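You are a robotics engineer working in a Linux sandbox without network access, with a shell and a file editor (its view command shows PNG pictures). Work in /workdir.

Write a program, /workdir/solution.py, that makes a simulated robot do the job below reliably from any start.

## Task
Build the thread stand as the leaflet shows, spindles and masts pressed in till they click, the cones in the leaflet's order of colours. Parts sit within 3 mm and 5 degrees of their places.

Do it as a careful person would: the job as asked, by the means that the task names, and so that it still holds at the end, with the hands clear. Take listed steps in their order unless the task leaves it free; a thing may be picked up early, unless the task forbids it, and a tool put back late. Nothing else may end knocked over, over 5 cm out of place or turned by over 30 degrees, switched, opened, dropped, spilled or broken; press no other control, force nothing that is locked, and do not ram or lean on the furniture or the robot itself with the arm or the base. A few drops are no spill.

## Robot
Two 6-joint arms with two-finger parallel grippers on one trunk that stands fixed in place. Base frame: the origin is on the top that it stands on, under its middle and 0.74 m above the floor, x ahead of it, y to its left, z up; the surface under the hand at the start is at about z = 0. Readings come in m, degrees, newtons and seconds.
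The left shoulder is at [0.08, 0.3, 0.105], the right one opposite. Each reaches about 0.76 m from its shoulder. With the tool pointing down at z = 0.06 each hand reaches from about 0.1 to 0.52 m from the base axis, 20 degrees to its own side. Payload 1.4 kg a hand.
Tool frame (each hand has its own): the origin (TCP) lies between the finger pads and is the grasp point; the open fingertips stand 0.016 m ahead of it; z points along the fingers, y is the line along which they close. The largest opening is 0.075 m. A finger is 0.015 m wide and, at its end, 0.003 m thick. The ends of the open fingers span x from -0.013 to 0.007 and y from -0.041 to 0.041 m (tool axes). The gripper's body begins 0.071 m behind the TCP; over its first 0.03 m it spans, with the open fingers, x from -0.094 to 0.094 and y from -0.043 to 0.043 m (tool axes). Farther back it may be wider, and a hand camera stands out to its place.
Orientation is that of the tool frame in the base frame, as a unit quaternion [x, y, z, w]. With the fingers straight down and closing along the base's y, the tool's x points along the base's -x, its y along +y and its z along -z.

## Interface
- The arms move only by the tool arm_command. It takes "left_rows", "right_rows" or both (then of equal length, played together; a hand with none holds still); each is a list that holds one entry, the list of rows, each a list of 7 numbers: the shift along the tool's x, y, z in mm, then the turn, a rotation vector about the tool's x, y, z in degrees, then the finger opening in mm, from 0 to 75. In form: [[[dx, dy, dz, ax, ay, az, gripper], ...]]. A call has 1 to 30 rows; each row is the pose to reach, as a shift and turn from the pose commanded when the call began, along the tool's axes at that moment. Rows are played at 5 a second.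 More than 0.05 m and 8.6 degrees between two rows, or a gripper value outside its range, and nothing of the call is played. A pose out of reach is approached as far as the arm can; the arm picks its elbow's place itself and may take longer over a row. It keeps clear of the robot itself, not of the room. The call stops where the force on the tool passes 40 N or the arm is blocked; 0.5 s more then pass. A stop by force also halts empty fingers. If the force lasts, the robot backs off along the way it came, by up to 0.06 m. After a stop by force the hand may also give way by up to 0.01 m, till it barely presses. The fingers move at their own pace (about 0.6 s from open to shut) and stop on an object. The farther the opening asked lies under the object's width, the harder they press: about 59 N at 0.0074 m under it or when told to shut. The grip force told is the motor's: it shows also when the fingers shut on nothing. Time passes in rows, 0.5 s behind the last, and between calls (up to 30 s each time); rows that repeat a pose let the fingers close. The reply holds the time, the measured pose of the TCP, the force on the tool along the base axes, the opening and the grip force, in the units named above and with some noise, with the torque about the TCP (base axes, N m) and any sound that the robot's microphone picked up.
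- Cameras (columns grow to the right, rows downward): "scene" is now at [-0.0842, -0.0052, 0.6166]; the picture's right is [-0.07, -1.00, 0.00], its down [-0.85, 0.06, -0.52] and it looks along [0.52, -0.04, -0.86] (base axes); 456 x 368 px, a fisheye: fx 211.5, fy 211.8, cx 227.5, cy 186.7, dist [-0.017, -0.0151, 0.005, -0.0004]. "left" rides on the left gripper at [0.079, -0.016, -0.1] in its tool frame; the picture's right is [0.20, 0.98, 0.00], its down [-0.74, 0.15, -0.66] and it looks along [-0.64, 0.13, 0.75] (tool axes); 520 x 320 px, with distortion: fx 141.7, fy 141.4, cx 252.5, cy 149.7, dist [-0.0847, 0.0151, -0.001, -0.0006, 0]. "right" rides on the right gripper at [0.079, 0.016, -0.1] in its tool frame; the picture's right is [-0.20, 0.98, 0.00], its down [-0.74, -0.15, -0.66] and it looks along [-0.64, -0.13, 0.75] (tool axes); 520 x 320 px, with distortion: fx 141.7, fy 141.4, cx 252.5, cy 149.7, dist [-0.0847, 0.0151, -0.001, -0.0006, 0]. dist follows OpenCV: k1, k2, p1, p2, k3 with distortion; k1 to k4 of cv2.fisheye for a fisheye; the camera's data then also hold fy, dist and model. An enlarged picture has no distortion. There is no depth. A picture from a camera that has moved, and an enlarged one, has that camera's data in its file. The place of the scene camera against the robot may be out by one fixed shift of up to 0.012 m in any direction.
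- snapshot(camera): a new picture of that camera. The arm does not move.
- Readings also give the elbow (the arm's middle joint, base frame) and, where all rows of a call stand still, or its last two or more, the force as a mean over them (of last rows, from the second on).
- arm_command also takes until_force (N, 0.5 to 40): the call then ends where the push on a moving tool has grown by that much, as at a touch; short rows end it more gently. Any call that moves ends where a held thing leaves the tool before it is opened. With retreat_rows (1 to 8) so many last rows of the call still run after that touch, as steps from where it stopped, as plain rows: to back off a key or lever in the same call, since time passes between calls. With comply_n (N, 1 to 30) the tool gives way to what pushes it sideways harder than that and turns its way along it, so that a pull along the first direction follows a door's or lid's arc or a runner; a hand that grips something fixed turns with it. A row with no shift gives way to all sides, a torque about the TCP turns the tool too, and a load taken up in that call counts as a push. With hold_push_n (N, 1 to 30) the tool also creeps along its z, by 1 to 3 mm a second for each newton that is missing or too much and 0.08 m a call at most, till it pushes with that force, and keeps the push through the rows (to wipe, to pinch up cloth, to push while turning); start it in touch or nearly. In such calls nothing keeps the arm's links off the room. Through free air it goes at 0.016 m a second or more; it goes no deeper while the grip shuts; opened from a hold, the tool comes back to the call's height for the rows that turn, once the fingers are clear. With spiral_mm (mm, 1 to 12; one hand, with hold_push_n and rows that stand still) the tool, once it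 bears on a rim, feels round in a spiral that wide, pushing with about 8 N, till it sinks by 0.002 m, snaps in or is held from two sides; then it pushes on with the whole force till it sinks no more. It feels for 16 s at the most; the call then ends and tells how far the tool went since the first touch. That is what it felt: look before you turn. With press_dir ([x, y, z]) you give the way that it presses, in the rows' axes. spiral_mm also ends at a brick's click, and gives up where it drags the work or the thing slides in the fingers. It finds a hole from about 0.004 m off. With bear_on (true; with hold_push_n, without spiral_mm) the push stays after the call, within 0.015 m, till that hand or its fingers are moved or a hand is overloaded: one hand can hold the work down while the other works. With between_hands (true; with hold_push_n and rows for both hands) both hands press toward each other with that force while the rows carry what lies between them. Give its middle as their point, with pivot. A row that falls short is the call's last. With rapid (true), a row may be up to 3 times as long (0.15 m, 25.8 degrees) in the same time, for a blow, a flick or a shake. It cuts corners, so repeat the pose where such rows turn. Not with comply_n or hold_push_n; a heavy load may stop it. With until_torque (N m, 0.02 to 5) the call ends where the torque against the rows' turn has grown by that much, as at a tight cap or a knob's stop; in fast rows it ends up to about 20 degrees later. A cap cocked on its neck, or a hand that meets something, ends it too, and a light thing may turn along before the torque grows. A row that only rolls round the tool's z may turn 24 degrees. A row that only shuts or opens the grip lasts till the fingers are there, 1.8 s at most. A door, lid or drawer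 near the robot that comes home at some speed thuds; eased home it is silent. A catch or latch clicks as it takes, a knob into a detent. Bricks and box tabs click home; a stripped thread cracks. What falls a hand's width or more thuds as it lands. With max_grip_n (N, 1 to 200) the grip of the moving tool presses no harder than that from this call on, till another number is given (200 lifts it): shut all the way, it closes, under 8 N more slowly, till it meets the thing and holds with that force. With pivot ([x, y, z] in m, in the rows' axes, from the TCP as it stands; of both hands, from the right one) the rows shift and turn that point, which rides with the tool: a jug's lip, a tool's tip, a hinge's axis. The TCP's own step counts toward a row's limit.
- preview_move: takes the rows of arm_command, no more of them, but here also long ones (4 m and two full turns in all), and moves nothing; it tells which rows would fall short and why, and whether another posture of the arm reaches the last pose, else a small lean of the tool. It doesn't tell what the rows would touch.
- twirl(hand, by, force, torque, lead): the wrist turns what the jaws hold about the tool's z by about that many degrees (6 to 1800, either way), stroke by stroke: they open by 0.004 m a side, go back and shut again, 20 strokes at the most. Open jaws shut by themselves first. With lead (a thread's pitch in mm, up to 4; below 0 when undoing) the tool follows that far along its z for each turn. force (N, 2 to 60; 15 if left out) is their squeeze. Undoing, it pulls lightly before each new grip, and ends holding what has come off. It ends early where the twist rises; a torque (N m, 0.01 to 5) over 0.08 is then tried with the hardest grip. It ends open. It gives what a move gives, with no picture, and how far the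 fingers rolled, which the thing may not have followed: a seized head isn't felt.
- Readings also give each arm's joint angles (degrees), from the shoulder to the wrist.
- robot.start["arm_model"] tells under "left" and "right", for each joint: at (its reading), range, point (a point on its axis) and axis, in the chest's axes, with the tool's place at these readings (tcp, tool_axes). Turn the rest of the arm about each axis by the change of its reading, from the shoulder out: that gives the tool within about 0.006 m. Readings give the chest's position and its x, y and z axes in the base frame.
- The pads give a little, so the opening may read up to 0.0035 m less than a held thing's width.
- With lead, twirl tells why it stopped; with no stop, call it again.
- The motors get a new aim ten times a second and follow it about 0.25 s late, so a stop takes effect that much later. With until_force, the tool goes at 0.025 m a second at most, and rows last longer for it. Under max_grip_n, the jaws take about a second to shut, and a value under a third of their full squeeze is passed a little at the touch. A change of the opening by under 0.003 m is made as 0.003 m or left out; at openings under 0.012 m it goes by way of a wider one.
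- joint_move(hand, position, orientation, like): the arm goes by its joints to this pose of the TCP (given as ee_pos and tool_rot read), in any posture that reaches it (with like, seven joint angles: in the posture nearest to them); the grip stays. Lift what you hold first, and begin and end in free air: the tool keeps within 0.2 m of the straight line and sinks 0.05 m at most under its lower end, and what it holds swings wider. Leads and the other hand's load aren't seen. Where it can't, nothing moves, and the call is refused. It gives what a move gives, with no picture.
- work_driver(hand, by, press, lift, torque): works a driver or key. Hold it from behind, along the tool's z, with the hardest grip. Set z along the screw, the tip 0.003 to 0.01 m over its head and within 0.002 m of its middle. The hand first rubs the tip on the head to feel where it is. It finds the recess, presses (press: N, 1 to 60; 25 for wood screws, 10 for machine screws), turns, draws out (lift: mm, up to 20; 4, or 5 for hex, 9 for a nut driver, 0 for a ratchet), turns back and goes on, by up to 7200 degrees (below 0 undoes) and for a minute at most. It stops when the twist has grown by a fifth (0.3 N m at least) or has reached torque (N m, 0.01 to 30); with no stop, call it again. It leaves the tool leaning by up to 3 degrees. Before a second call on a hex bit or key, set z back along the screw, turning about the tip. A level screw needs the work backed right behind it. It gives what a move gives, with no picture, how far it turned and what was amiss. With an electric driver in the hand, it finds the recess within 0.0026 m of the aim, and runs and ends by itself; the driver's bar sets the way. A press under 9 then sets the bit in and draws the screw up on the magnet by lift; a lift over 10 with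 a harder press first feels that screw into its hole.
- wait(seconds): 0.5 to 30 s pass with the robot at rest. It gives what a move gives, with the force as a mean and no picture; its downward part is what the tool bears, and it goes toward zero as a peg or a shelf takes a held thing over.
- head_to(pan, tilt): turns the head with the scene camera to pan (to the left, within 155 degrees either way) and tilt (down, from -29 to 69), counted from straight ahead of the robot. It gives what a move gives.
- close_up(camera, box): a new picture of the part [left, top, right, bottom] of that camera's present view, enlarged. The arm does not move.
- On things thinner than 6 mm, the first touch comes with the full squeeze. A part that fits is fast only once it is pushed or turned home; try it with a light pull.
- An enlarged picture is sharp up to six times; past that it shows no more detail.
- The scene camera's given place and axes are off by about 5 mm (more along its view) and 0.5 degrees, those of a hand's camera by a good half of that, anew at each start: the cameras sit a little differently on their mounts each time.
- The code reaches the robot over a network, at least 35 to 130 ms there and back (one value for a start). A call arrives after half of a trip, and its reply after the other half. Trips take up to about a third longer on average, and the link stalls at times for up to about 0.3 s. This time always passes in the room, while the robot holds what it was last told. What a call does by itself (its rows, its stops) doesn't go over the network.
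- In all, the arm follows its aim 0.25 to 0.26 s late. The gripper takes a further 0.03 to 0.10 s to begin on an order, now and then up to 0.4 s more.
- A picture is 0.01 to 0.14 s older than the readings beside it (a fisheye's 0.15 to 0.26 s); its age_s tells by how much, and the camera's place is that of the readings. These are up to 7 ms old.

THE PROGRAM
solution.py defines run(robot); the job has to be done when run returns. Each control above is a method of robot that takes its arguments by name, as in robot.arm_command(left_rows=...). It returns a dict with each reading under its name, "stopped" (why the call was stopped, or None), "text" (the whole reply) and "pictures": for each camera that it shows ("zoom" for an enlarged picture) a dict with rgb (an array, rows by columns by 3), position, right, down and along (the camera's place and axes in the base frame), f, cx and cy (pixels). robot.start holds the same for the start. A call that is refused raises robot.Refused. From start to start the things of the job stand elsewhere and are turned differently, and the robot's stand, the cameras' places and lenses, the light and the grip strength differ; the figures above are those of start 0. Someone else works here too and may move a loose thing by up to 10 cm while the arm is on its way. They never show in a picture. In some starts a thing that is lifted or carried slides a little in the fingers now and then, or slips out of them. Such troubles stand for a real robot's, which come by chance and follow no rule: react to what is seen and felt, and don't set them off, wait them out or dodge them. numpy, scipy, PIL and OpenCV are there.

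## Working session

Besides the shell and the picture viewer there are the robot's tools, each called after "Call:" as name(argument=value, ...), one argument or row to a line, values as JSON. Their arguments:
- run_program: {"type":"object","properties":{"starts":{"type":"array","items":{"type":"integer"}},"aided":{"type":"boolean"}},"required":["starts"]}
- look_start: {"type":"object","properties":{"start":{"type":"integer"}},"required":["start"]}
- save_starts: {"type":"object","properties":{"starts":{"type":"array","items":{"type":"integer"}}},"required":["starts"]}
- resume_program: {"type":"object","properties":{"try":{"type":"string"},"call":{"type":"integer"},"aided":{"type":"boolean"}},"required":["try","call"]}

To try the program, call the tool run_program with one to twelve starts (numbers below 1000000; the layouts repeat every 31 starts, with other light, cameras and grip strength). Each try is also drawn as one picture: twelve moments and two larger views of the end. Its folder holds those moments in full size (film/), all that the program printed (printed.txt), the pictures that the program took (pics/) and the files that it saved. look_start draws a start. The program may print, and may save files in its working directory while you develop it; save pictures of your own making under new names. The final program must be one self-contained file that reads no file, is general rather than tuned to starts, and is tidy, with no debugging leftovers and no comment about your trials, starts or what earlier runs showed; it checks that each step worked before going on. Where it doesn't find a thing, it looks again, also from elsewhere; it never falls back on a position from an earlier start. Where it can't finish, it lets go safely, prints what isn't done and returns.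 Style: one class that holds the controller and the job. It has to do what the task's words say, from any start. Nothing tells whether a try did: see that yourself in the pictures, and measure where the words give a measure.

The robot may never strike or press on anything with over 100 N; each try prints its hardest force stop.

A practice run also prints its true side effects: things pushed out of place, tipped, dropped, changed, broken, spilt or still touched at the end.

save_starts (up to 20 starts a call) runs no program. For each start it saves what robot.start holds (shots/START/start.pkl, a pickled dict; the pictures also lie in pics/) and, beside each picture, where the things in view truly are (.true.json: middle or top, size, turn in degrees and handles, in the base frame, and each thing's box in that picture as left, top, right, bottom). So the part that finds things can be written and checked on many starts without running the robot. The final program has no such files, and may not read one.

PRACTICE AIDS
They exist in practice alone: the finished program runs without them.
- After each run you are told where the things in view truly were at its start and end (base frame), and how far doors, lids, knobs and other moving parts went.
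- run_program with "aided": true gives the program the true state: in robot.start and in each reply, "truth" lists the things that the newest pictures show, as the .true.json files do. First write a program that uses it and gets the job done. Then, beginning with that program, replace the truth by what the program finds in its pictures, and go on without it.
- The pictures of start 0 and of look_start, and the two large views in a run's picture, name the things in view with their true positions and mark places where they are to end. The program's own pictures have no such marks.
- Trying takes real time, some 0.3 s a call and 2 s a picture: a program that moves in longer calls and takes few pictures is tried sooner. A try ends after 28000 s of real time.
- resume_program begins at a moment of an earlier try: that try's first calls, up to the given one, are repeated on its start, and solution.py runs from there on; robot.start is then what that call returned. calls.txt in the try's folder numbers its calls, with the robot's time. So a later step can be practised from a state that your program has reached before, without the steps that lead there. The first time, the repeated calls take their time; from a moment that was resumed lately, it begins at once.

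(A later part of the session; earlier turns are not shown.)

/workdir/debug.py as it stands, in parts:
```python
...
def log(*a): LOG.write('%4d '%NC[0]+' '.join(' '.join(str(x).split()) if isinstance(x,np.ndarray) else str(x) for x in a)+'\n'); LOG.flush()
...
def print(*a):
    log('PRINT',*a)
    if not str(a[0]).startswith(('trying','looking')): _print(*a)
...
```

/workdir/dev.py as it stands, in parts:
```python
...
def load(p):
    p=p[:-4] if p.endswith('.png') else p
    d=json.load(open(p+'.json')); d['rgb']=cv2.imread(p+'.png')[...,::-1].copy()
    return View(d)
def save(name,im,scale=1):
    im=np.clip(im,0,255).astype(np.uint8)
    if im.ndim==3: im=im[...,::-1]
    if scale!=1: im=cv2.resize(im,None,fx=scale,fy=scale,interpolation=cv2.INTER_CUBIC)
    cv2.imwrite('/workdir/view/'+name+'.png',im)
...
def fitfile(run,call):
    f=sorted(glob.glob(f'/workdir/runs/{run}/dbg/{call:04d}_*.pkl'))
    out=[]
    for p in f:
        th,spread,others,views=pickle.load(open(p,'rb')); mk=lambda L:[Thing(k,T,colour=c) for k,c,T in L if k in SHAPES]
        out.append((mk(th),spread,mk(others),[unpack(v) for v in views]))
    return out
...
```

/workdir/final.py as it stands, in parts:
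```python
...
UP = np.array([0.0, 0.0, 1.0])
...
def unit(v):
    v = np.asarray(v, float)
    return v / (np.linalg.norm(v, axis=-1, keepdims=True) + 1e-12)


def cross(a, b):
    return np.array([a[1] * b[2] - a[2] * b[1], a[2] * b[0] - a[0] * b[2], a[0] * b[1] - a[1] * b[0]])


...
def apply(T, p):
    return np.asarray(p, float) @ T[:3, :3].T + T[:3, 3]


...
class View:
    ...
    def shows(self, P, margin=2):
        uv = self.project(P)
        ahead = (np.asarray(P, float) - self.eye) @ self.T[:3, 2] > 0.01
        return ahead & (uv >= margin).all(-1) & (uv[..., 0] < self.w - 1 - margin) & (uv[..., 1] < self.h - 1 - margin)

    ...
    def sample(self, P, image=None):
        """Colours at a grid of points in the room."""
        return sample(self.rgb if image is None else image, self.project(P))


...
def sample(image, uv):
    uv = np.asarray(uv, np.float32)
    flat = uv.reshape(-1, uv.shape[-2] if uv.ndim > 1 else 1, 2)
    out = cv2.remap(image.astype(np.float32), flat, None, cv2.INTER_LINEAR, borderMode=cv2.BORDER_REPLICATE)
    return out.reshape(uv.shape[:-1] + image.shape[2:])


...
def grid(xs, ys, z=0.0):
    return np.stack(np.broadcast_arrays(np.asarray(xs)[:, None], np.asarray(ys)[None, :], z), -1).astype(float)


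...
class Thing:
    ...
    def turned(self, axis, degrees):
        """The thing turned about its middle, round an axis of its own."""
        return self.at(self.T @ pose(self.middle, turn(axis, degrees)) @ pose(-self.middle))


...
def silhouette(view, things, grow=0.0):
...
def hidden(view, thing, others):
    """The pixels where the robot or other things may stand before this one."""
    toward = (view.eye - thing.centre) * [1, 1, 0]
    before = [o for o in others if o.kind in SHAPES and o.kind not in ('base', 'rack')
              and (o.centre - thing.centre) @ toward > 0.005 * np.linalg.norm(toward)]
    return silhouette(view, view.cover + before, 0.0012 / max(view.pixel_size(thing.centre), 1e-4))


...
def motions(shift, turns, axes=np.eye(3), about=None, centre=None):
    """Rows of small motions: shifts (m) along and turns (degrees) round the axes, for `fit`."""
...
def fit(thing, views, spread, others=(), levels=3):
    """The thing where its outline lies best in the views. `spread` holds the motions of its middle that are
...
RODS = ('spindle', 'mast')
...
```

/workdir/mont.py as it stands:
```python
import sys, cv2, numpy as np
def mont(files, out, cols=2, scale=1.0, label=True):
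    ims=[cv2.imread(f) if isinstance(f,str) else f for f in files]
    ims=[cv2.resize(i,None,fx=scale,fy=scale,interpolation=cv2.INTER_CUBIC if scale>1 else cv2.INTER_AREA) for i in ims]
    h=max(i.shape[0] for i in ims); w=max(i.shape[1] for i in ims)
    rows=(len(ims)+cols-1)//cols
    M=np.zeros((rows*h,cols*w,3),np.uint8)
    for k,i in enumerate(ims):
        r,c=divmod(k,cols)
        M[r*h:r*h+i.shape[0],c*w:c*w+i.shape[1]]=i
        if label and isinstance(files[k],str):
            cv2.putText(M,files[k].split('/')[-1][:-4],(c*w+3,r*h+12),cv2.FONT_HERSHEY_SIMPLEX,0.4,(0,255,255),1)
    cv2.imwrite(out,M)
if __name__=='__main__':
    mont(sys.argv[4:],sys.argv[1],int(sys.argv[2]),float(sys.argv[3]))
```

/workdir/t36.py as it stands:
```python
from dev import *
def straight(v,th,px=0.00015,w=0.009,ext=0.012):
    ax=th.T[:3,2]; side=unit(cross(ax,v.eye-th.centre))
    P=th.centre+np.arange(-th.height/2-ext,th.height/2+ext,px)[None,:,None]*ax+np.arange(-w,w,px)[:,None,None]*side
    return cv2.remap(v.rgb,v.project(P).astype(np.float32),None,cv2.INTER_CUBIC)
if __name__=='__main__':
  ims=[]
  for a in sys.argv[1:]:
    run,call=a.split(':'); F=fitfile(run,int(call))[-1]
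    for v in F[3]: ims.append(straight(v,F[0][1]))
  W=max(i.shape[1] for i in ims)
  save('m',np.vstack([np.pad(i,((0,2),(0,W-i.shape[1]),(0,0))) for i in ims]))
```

View /workdir/view/m.png

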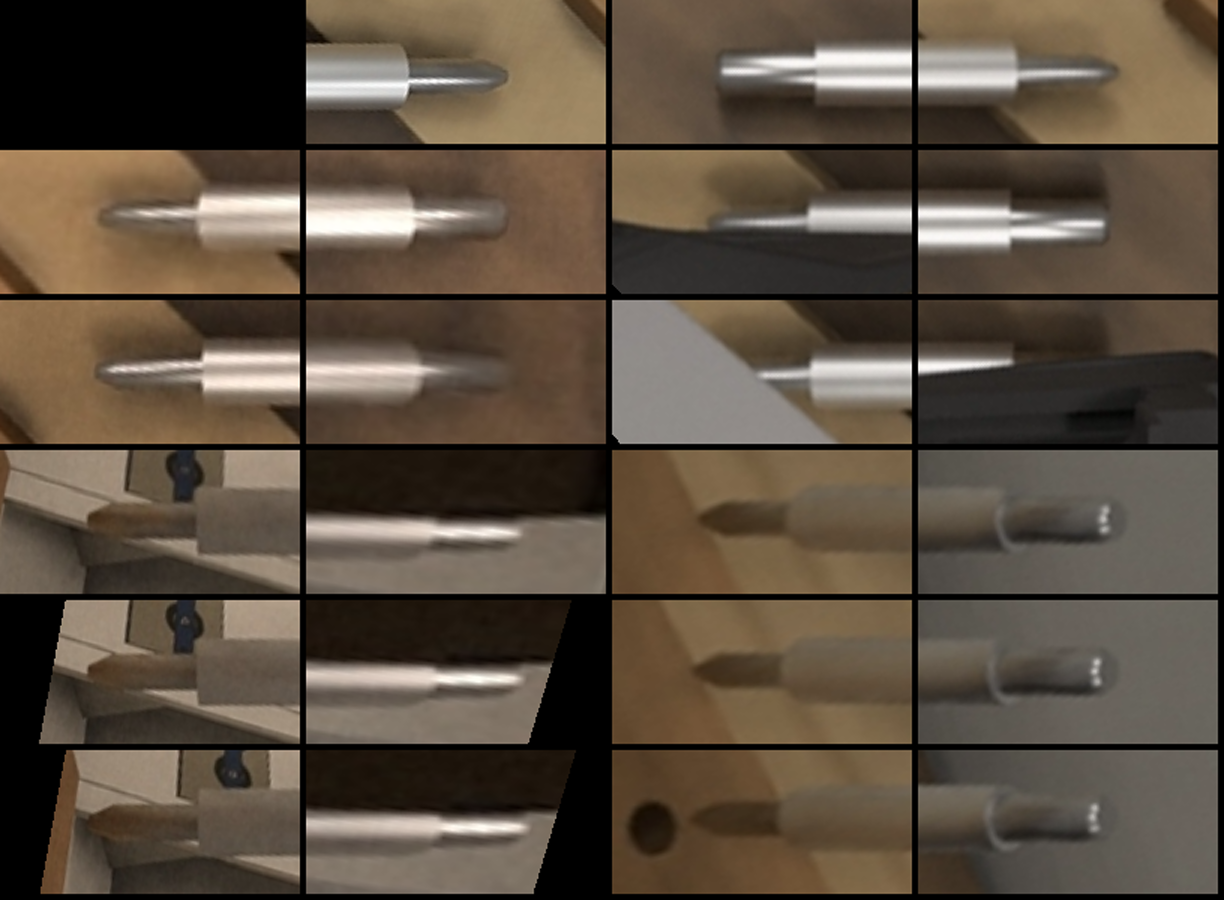

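```bash
cd /workdir && ls runs | sed 's/_start.*//' | sort | uniq -c; grep -l taper t*.py; cat t45.py 2>/dev/null | head -40; for r in 017 018 019 020 021; do echo $r $(grep -hE "fit (mast|spindle).* lean (8|9|10)[0-9]\.[0-9] TE \[" runs/${r}_*/log.txt | wc -l); done; du -sh runs; df -h /workdir | tail -1
```

```text
      1 002
      1 003
      1 004
      3 005
      2 006
      1 007
     12 008
      2 009
      1 010
      5 011
      4 012
      1 013
      9 014
      9 015
      3 016
     11 017
     12 018
      4 019
     12 020
     12 021
t38.py
t39.py
t40.py
t52.py
from t44 import *
R=[]
for s,call in ((66,650),(76,490),(72,1160),(81,600),(64,2300),(68,970)):
    run=f'018_start{s}'; things,fix,bench,far=world(run,call); T=last_tiles(run,far,bench)
    sup=[Thing('mat',bench,[MAT])]+[t for t in things if t.kind in('base','rack')]
    floor=lambda P: np.max([t.box[1,2]*(t.distance(P*[1,1,0]+MAT_Z*UP)<0.001) for t in sup],axis=0)
    known=[t for t in things+fix if t.kind not in('ground','base','rack','leaflet','rest')]; t0=time.time()
    for k,(v,place) in T.items():
        for kind in RODS:
            for g in upright_streaks(v,place,Thing(kind,np.eye(4)),known,floor):
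                f=fit(g,[v],motions([0.005,0.001,0.0003],[0.5,0.5,0],turn(UP,heading(g.centre-v.eye))),things,2)
                R.append((g.match,f.match,f.seen,s,v,f))
    print(s,'%.0fs'%(time.time()-t0),len(R))
R.sort(key=lambda r:-r[0]); ims=[]
for sc,m,sn,s,v,th in R[:24]:
    im=v.rgb.copy(); draw(v,th,im,1,(0,255,0) if th.kind=='spindle' else (255,0,255)); c=th.centre; w=int(1.3*th.height/v.pixel_size(c))
    im=cv2.resize(cv2.getRectSubPix(im,(w,w),tuple(map(float,np.clip(v.project(c),0,[v.w-1,v.h-1])))),(160,160),interpolation=cv2.INTER_AREA)
    cv2.putText(im,'%d %.2f %.2f %.2f'%(s,sc,m,sn),(2,12),0,0.42,(255,255,0)); ims.append(im)
while len(ims)%6: ims.append(ims[0]*0)
save('m',np.vstack([np.hstack(ims[k:k+6]) for k in range(0,len(ims),6)]))
017 46
018 20
019 15
020 55
021 47
16G	runs
/dev/vda        252G   17G   65G  21% /
```

```bash
cd /workdir && cat t40.py | head -40; cat > t53.py <<'E'
from dev import *
import re
C=[]
for d in sorted(glob.glob('runs/01[5-9]_*')+glob.glob('runs/02*_*')):
    if not os.path.exists(d+'/log.txt'): continue
    last={}
    for l in open(d+'/log.txt'):
        m=re.match(r'\s*(\d+)\s+fit (mast|spindle) .* m ([\d.]+) s .* nv (\d) c .* lean ([\d.]+) TE \[(.*)\] (\d+)',l)
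        if m and 65<float(m[5])<115 and 65<int(m[7])<115 and np.linalg.norm(np.array(m[6].split(),float))<4.5: last[int(m[1])]=(m[2],l)
        elif m: last.pop(int(m[1]),None)
    for c,(k,l) in last.items():
        F=fitfile(d[5:],c)
        if F: C.append((d[5:],c,k,F[-1][0][1],F[-1][2],F[-1][3]))
print(len(C),sum(c[2]=='mast' for c in C))
pickle.dump([(r,c,k) for r,c,k,*_ in C],open('t53.pkl','wb'))
def strip(v,f,z,res=0.00022):
    side=unit(cross(f.T[:3,2],v.eye-f.centre)); L=0.018 if f.kind=='mast' else 0.011
    P=apply(f.T,z*UP)+grid(np.linspace(-L,L,100),np.linspace(-L/2,L/2,50))[...,:2]@[f.T[:3,2],side]
    return np.clip(v.sample(P),0,255).transpose(1,0,2)*v.shows(P).T[...,None]
for kind in RODS:
    T=[]
    for i,(r,c,k,f,o,V) in enumerate(C):
        if k!=kind: continue
        e=0.008 if k=='mast' else 0.003
        rows=[np.hstack([strip(v,f,e),strip(v,f,f.height-e)]) for v in V]+[np.zeros((50,200,3))]*(2-len(V))
        im=np.pad(np.vstack(rows),((12,2),(2,2),(0,0))).astype(np.uint8).copy(); cv2.putText(im,'%d %s %d'%(i,r[1:3]+'/'+r[9:],c),(2,10),0,0.38,(255,255,0)); T.append(im)
    while len(T)%7: T.append(T[0]*0)
    save(kind,np.vstack([np.hstack(T[k:k+7]) for k in range(0,len(T),7)]))
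E
OMP_NUM_THREADS=1 python3 t53.py
```

```text
from t36 import *
import re,time
np.set_printoptions(precision=1)
# masts lying: all fit files with lean>45
import itertools
for d in sorted(glob.glob('runs/01[5-7]_start*')):
    run=d.split('/')[-1]
    if not os.path.exists(d+'/log.txt'): continue
    calls=sorted({int(l[:4]) for l in open(d+'/log.txt') if ' fit mast' in l and float(re.search(r'lean (\S+)',l).group(1))>60 and 'nv 2' in l})
    for call in calls[:6]:
        F=fitfile(run,call)
        if not F: continue
        (th,f),spread,others,views=F[0]
        if not others: continue
        bench=[o for o in others if o.kind=='base'][0].T
        sup=others+[Thing('ground', np.eye(4), [Block((-0.3, 1), (-1, 1), (-0.2, 0))]),Thing('ground', bench, [MAT]), Thing('rest', bench, BAR_REST)]
        known=[o for o in others if o.kind not in('base','rack')]
        r=rested(th,views,sup,known); fl=r.turned([1,0,0],180)
        print(run,call,'m %.2f'%r.match,r.centre*1000,'top heading %.0f'%heading(r.T[:3,2]),'taper',[['%.2f'%taper(v,x,known) for v in views] for x in (r,fl)])
87 16
```

View /workdir/view/mast.png

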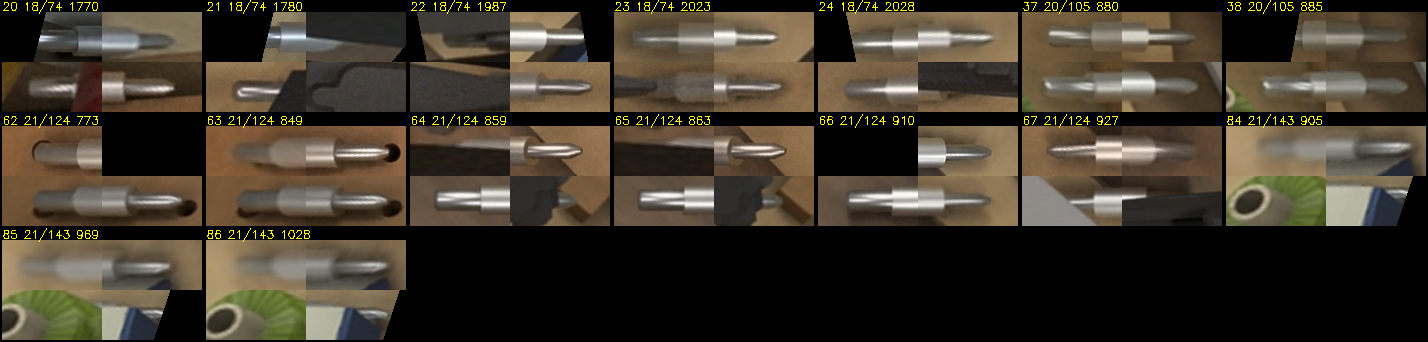

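View /workdir/view/spindle.png

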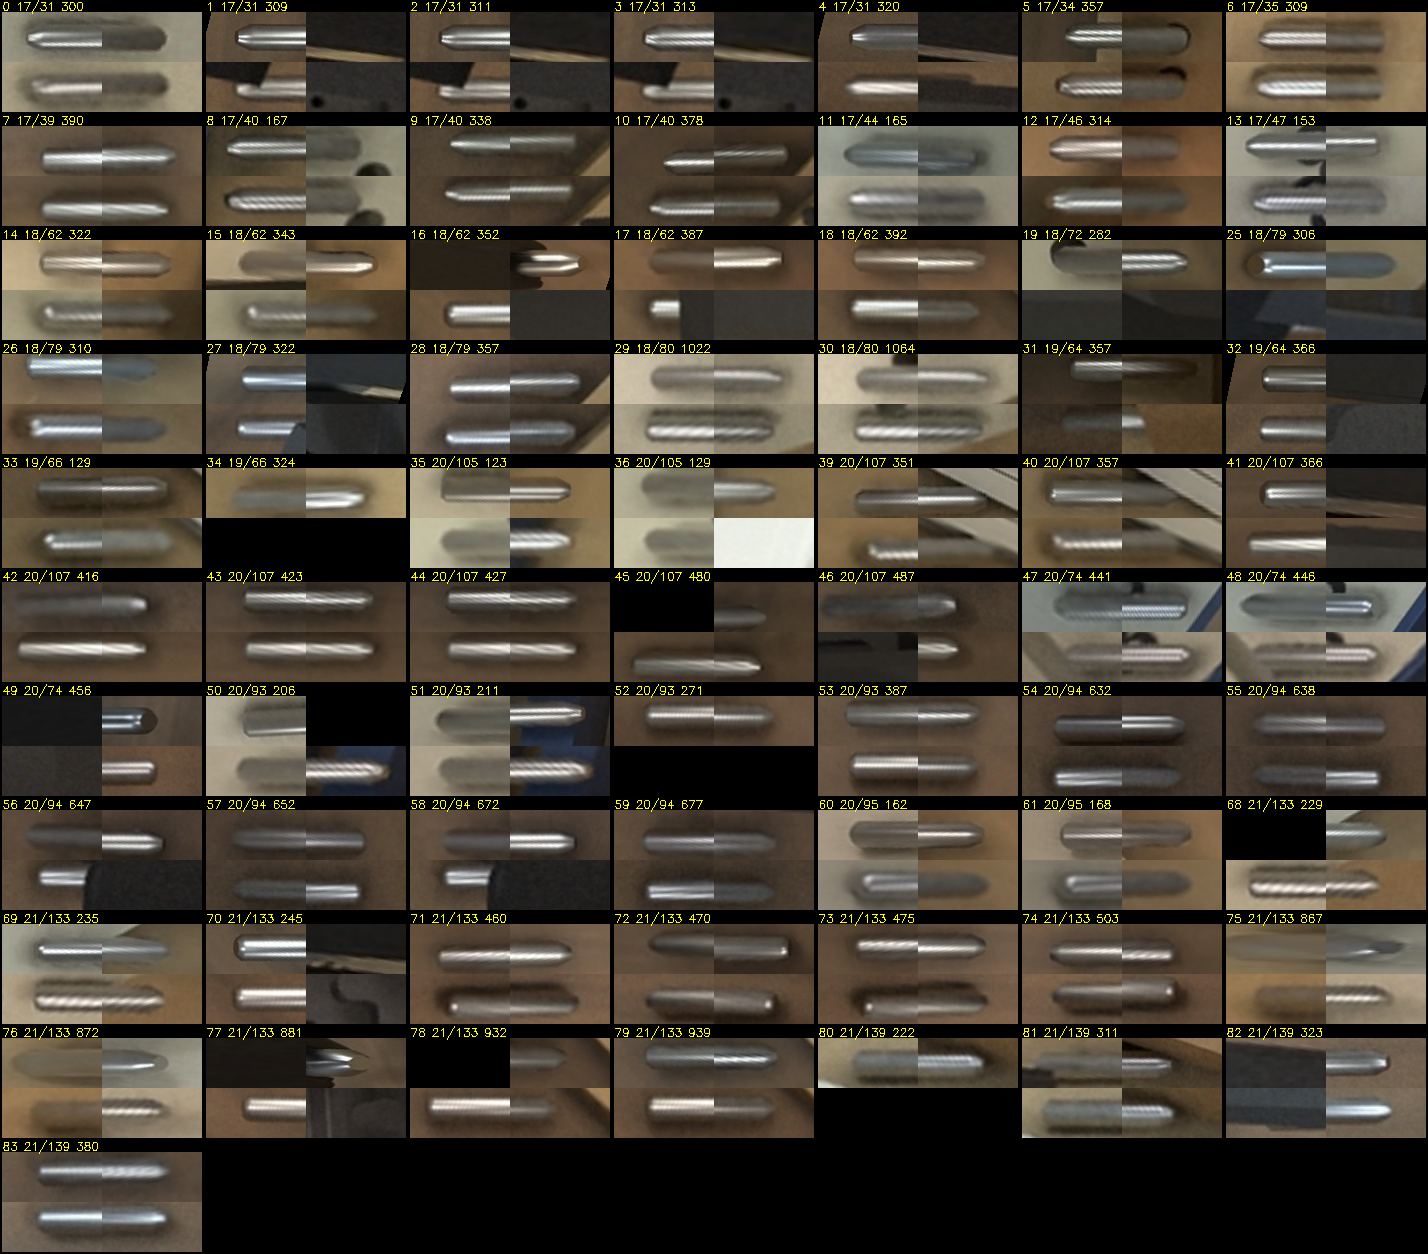

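```bash
cd /workdir && cat > t54.py <<'E'
from dev import *
FL={0,1,2,3,4,5,6,8,9,10,11,12,13,48,49,55,57,72,74,67}
D=[]
for i,(r,c,k) in enumerate(pickle.load(open('t53.pkl','rb'))):
    (g,f),sp,o,V=fitfile(r,c)[-1]
    D.append((i,r,c,f.turned([1,0,0],180) if i in FL else f,o,V))
def judge(name,score,show=False):
    out={}
    for kind in RODS:
        S=[(i,[score(v,f,o)-score(v,f.turned([1,0,0],180),o) for v in V]) for i,r,c,f,o,V in D if f.kind==kind]
        per=np.concatenate([s for _,s in S]); tot=np.array([sum(s) for _,s in S])
        print(name,kind,'per view wrong %d/%d d %.2f | per look wrong %d/%d d %.2f'%((per<0).sum(),len(per),per.mean()/per.std(),(tot<0).sum(),len(tot),tot.mean()/tot.std()),'mean %.2f'%tot.mean(),[(i,round(float(t),2)) for (i,_),t in zip(S,tot) if t<0])
        out[kind]=S
    return out
def unrolled(view,rod,lo,hi,half=0.008):
    ahead, side = rod.T[:3, 2], unit(cross(rod.T[:3, 2], view.eye - rod.centre))
    return rod.T[:3,3] + grid(np.arange(lo,hi,0.0002), np.arange(-half, half+1e-9, 0.0002))[..., :2] @ [ahead, side]
def outline(view,rod,others,soft=0.003,blur=1.5,reach=0.009,da=12,ds=5):
    """both ends"""
    total=0; reach=reach if rod.kind=='spindle' else 0.015
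    prof=[(z,r) for s in rod.solids for z,r in ((s.z0,s.r0),(s.z1,s.r1))]; Z,R=np.array(prof).T
    for end,sg in ((0,1),(rod.height,-1)):
        lo=end-0.02; P=unrolled(view,rod,lo,end+0.02)
        dt,dx=np.gradient(cv2.GaussianBlur(np.log(view.sample(P)+20),(0,0),blur),axis=(0,1))
        ok=view.shows(P)*(1-view.sample(P,hidden(view,rod,others)))
        z=end+sg*np.arange(0.0003,reach,0.0004); r=np.interp(z,Z,R); sl=(np.interp(z+1e-4,Z,R)-np.interp(z-1e-4,Z,R))/2e-4
        best=0
        sc=np.zeros((2*da+1,2*ds+1))
        for zz,rr,s in zip(z,r,sl):
            i=int(round((zz-lo)/0.0002)); e=[]
            for side in (1,-1):
                j=40+int(round(side*rr/0.0002)); n=unit(np.array([-s,side])); W=(slice(i-da,i+da+1),slice(j-ds,j+ds+1))
                g=np.linalg.norm(dt[W]*n[0]+dx[W]*n[1],axis=-1); t=np.linalg.norm(dt[W]*n[1]-dx[W]*n[0],axis=-1)
                e.append(np.maximum(g-2*t,0)/(g+soft)*ok[W]+0.2*(1-ok[W]))
            sc+=(e[0]+e[1])/2
        total+=sc.max()/len(z)
    return total
if __name__=='__main__':
    judge('taper',taper)
    for soft in (0.003,0.01): judge('outline %g'%soft,lambda v,f,o:outline(v,f,o,soft))
    judge('fit',lambda v,f,o:fit(f,[v],motions([0.001,0.001,0.0003],[0.3,0.3,1]),o).match)
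E
OMP_NUM_THREADS=1 python3 t54.py
```

```text
taper spindle per view wrong 30/139 d 0.73 | per look wrong 10/71 d 1.01 mean 0.20 [(27, -0.15), (32, -0.23), (41, -0.17), (48, -0.12), (49, -0.29), (55, -0.02), (57, -0.02), (69, -0.09), (70, -0.06), (72, -0.12)]
taper mast per view wrong 6/32 d 0.99 | per look wrong 2/16 d 1.43 mean 0.31 [(21, -0.07), (67, -0.09)]
outline 0.003 spindle per view wrong 48/139 d 0.48 | per look wrong 21/71 d 0.61 mean 0.09 [(1, -0.14), (2, -0.19), (3, -0.17), (4, -0.09), (8, -0.13), (10, -0.01), (11, -0.03), (12, -0.06), (14, -0.02), (18, -0.08), (19, -0.07), (31, -0.01), (43, -0.06), (44, -0.02), (45, -0.08), (47, -0.1), (48, -0.04), (52, -0.02), (59, -0.1), (82, -0.11), (83, -0.03)]
outline 0.003 mast per view wrong 9/32 d 0.67 | per look wrong 3/16 d 0.91 mean 0.21 [(84, -0.25), (85, -0.12), (86, -0.04)]
outline 0.01 spindle per view wrong 46/139 d 0.50 | per look wrong 20/71 d 0.63 mean 0.09 [(1, -0.13), (2, -0.18), (3, -0.16), (4, -0.08), (8, -0.1), (10, -0.07), (11, -0.04), (12, -0.06), (14, -0.03), (18, -0.04), (19, -0.04), (43, -0.06), (44, -0.01), (45, -0.09), (47, -0.11), (48, -0.07), (52, -0.0), (59, -0.09), (82, -0.1), (83, -0.01)]
outline 0.01 mast per view wrong 8/32 d 0.65 | per look wrong 4/16 d 0.89 mean 0.20 [(23, -0.05), (84, -0.21), (85, -0.12), (86, -0.02)]
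fit spindle per view wrong 59/139 d 0.13 | per look wrong 33/71 d 0.17 mean 0.01 [(1, -0.05), (2, -0.08), (3, -0.02), (4, -0.02), (5, -0.02), (6, -0.1), (7, -0.0), (8, -0.02), (11, -0.02), (17, -0.02), (18, -0.04), (19, -0.03), (34, -0.02), (43, -0.02), (44, -0.04), (46, -0.05), (47, -0.11), (48, -0.01), (49, -0.13), (53, -0.04), (54, -0.01), (55, -0.06), (56, -0.08), (57, -0.04), (58, -0.13), (59, -0.0), (70, -0.07), (73, -0.01), (74, -0.01), (79, -0.04), (81, -0.02), (82, -0.04), (83, -0.02)]
fit mast per view wrong 10/32 d 0.32 | per look wrong 4/16 d 0.39 mean 0.04 [(38, -0.03), (67, -0.02), (84, -0.04), (86, -0.26)]
```

```bash
cd /workdir && sed -n 1,87p src/20_view.py | grep -n "def shows" -A8; cat > t55.py <<'E'
from t54 import *
def tp(view,rod,others,blur=1.5,tb=1.5,soft=0.003,sig=8,win=(20,9),off=10,ang=19,lo=-0.013,hi=0.006,lat=10,neg=0,p=0.5):
    ahead, side = rod.T[:3, 2], unit(cross(rod.T[:3, 2], view.eye - rod.centre))
    P = rod.centre + grid(rod.height / 2 + np.arange(lo, hi, 0.0002), np.arange(-0.007, 0.007, 0.0002))[..., :2] @ [ahead, side]
    dt, ds = np.gradient(cv2.GaussianBlur(np.log(view.sample(P) + 20), (0, 0), blur), axis=(0, 1))
    tt, ts, ss = (ndimage.gaussian_filter((a * b).sum(-1), tb) for a, b in ((dt, dt), (dt, ds), (ds, ds)))
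    slant = np.degrees(np.arctan2(2 * ts, ss - tt)) / 2
    ok=view.shows(P)*(1-view.sample(P,hidden(view,rod,others)|silhouette(view, [t for t in others if t.kind == 'cone'], 2)))
    strength = np.hypot(2 * ts, ss - tt) * ok
    one, other = (ndimage.uniform_filter(strength / (strength + soft) * np.exp(-((slant - a) / sig) ** 2), win) for a in (ang, -ang))
    S=np.sqrt(abs(one[:, 2*off:] * other[:, :-2*off])) if p==0.5 else (one[:, 2*off:] + other[:, :-2*off])/2
    c=S.shape[1]//2
    return S[10:-10,c-lat:c+lat+1].max(), ok[int((-0.005-lo)/0.0002):int(-lo/0.0002),22:48].mean()
def stats(**k):
    R={}
    for kind in RODS:
        A=np.array([[tp(v,x,o,**k) for x in (f,f.turned([1,0,0],180))] for i,r,c,f,o,V in D if f.kind==kind for v in V])
        R[kind]=A
    s=''
    for kind,A in R.items():
        a,b=A[A[:,0,1]>0.8,0,0],A[A[:,1,1]>0.8,1,0]
        s+=' | %s pt %.2f±%.2f ft %.2f±%.2f auc %.3f'%(kind,a.mean(),a.std(),b.mean(),b.std(),(a[:,None]>b).mean())
    print(k,s,flush=True); return R
if __name__=='__main__':
    stats()
    for k,vs in dict(blur=(1,2.2),tb=(0.8,2.5),soft=(0.0003,0.001,0.01),sig=(6,12),win=((26,9),(14,9),(20,5),(20,13)),off=(7,12),ang=(14,24),lat=(5,),p=(1,)).items():
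        for v in vs: stats(**{k:v})
E
OMP_NUM_THREADS=1 python3 t55.py
```

```text
64:    def shows(self, P, margin=2):
65-        uv = self.project(P)
66-        ahead = (np.asarray(P, float) - self.eye) @ self.T[:3, 2] > 0.01
67-        return ahead & (uv >= margin).all(-1) & (uv[..., 0] < self.w - 1 - margin) & (uv[..., 1] < self.h - 1 - margin)
68-
69-    def pixel_size(self, P):
70-        """Metres that one pixel spans at this point."""
71-        return float((np.asarray(P) - self.eye) @ self.T[:3, 2] / self.f[0])
72-
{}  | spindle pt 0.21±0.10 ft 0.10±0.03 auc 0.875 | mast pt 0.28±0.14 ft 0.10±0.05 auc 0.931
{'blur': 1}  | spindle pt 0.22±0.10 ft 0.10±0.04 auc 0.888 | mast pt 0.29±0.14 ft 0.10±0.04 auc 0.956
{'blur': 2.2}  | spindle pt 0.19±0.10 ft 0.09±0.03 auc 0.842 | mast pt 0.26±0.13 ft 0.10±0.05 auc 0.890
{'tb': 0.8}  | spindle pt 0.19±0.09 ft 0.09±0.03 auc 0.865 | mast pt 0.26±0.13 ft 0.10±0.05 auc 0.919
{'tb': 2.5}  | spindle pt 0.24±0.11 ft 0.10±0.04 auc 0.863 | mast pt 0.30±0.15 ft 0.09±0.04 auc 0.944
{'soft': 0.0003}  | spindle pt 0.33±0.11 ft 0.17±0.05 auc 0.912 | mast pt 0.39±0.14 ft 0.21±0.07 auc 0.892
{'soft': 0.001}  | spindle pt 0.28±0.11 ft 0.13±0.04 auc 0.904 | mast pt 0.35±0.14 ft 0.15±0.06 auc 0.931
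{'soft': 0.01}  | spindle pt 0.13±0.08 ft 0.06±0.03 auc 0.826 | mast pt 0.19±0.11 ft 0.05±0.03 auc 0.917
{'sig': 6}  | spindle pt 0.16±0.08 ft 0.07±0.03 auc 0.874 | mast pt 0.22±0.12 ft 0.07±0.03 auc 0.934
{'sig': 12}  | spindle pt 0.30±0.12 ft 0.17±0.05 auc 0.847 | mast pt 0.38±0.15 ft 0.16±0.09 auc 0.892
{'win': (26, 9)}  | spindle pt 0.17±0.08 ft 0.08±0.03 auc 0.875 | mast pt 0.23±0.11 ft 0.08±0.04 auc 0.922
{'win': (14, 9)}  | spindle pt 0.27±0.13 ft 0.12±0.04 auc 0.862 | mast pt 0.33±0.15 ft 0.12±0.06 auc 0.924
{'win': (20, 5)}  | spindle pt 0.23±0.11 ft 0.11±0.04 auc 0.858 | mast pt 0.31±0.16 ft 0.11±0.06 auc 0.885
{'win': (20, 13)}  | spindle pt 0.19±0.09 ft 0.09±0.03 auc 0.877 | mast pt 0.26±0.12 ft 0.09±0.04 auc 0.949
{'off': 7}  | spindle pt 0.22±0.11 ft 0.08±0.03 auc 0.895 | mast pt 0.31±0.15 ft 0.10±0.06 auc 0.926
{'off': 12}  | spindle pt 0.18±0.09 ft 0.10±0.04 auc 0.822 | mast pt 0.24±0.12 ft 0.10±0.04 auc 0.880
{'ang': 14}  | spindle pt 0.24±0.10 ft 0.14±0.04 auc 0.829 | mast pt 0.31±0.11 ft 0.16±0.09 auc 0.853
{'ang': 24}  | spindle pt 0.19±0.08 ft 0.08±0.04 auc 0.879 | mast pt 0.24±0.14 ft 0.07±0.03 auc 0.919
{'lat': 5}  | spindle pt 0.20±0.10 ft 0.09±0.04 auc 0.854 | mast pt 0.27±0.15 ft 0.09±0.04 auc 0.897
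{'p': 1}  | spindle pt 0.23±0.10 ft 0.11±0.03 auc 0.888 | mast pt 0.31±0.13 ft 0.12±0.05 auc 0.931
```

```bash
cd /workdir && cat > t56.py <<'E'
from t55 import *
base=dict(blur=1,soft=0.0007,off=8,ang=21,win=(20,11),tb=2)
for ch in [{},{'blur':0.7},{'soft':0.0003},{'off':6},{'ang':24},{'ang':19},{'win':(20,15)},{'win':(24,11)},{'tb':1.3},{'tb':3},{'sig':6},{'sig':10},{'lo':-0.010,'hi':0.004},{'lat':14}]:
    stats(**{**base,**ch})
for neutral in (0.2,0.24):
    def sc(v,f,o): s,w=tp(v,f,o,**base); return (s-neutral*w)
    R=judge('vote %g'%neutral,sc)
E
OMP_NUM_THREADS=1 python3 t56.py | sed 's/{.*tb.: 2}//'
```

```text
  | spindle pt 0.30±0.10 ft 0.12±0.04 auc 0.954 | mast pt 0.36±0.15 ft 0.12±0.03 auc 0.978
  | spindle pt 0.30±0.10 ft 0.12±0.04 auc 0.958 | mast pt 0.36±0.15 ft 0.12±0.03 auc 0.975
  | spindle pt 0.32±0.10 ft 0.14±0.05 auc 0.959 | mast pt 0.38±0.15 ft 0.15±0.05 auc 0.956
  | spindle pt 0.27±0.09 ft 0.10±0.03 auc 0.956 | mast pt 0.32±0.14 ft 0.11±0.05 auc 0.958
  | spindle pt 0.28±0.09 ft 0.11±0.04 auc 0.958 | mast pt 0.32±0.14 ft 0.10±0.02 auc 0.934
  | spindle pt 0.31±0.11 ft 0.13±0.04 auc 0.945 | mast pt 0.38±0.15 ft 0.14±0.05 auc 0.968
  | spindle pt 0.27±0.09 ft 0.11±0.03 auc 0.954 | mast pt 0.32±0.13 ft 0.11±0.03 auc 0.973
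  | spindle pt 0.26±0.08 ft 0.10±0.04 auc 0.951 | mast pt 0.31±0.13 ft 0.11±0.03 auc 0.973
{'blur': 1, 'soft': 0.0007, 'off': 8, 'ang': 21, 'win': (20, 11), 'tb': 1.3}  | spindle pt 0.27±0.09 ft 0.12±0.04 auc 0.946 | mast pt 0.34±0.14 ft 0.13±0.04 auc 0.971
{'blur': 1, 'soft': 0.0007, 'off': 8, 'ang': 21, 'win': (20, 11), 'tb': 3}  | spindle pt 0.31±0.10 ft 0.12±0.04 auc 0.961 | mast pt 0.36±0.15 ft 0.11±0.03 auc 0.949
{'blur': 1, 'soft': 0.0007, 'off': 8, 'ang': 21, 'win': (20, 11), 'tb': 2, 'sig': 6}  | spindle pt 0.23±0.08 ft 0.09±0.03 auc 0.950 | mast pt 0.28±0.13 ft 0.08±0.02 auc 0.958
{'blur': 1, 'soft': 0.0007, 'off': 8, 'ang': 21, 'win': (20, 11), 'tb': 2, 'sig': 10}  | spindle pt 0.36±0.11 ft 0.16±0.04 auc 0.958 | mast pt 0.43±0.16 ft 0.16±0.05 auc 0.978
{'blur': 1, 'soft': 0.0007, 'off': 8, 'ang': 21, 'win': (20, 11), 'tb': 2, 'lo': -0.01, 'hi': 0.004}  | spindle pt 0.30±0.10 ft 0.12±0.04 auc 0.956 | mast pt 0.35±0.16 ft 0.11±0.03 auc 0.973
{'blur': 1, 'soft': 0.0007, 'off': 8, 'ang': 21, 'win': (20, 11), 'tb': 2, 'lat': 14}  | spindle pt 0.30±0.10 ft 0.12±0.04 auc 0.951 | mast pt 0.36±0.15 ft 0.12±0.03 auc 0.978
vote 0.2 spindle per view wrong 14/139 d 1.28 | per look wrong 1/71 d 1.83 mean 0.29 [(48, -0.13)]
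vote 0.2 mast per view wrong 4/32 d 1.00 | per look wrong 0/16 d 1.41 mean 0.33 []
vote 0.24 spindle per view wrong 15/139 d 1.31 | per look wrong 1/71 d 1.81 mean 0.29 [(48, -0.13)]
vote 0.24 mast per view wrong 6/32 d 0.93 | per look wrong 1/16 d 1.29 mean 0.32 [(23, -0.03)]
```

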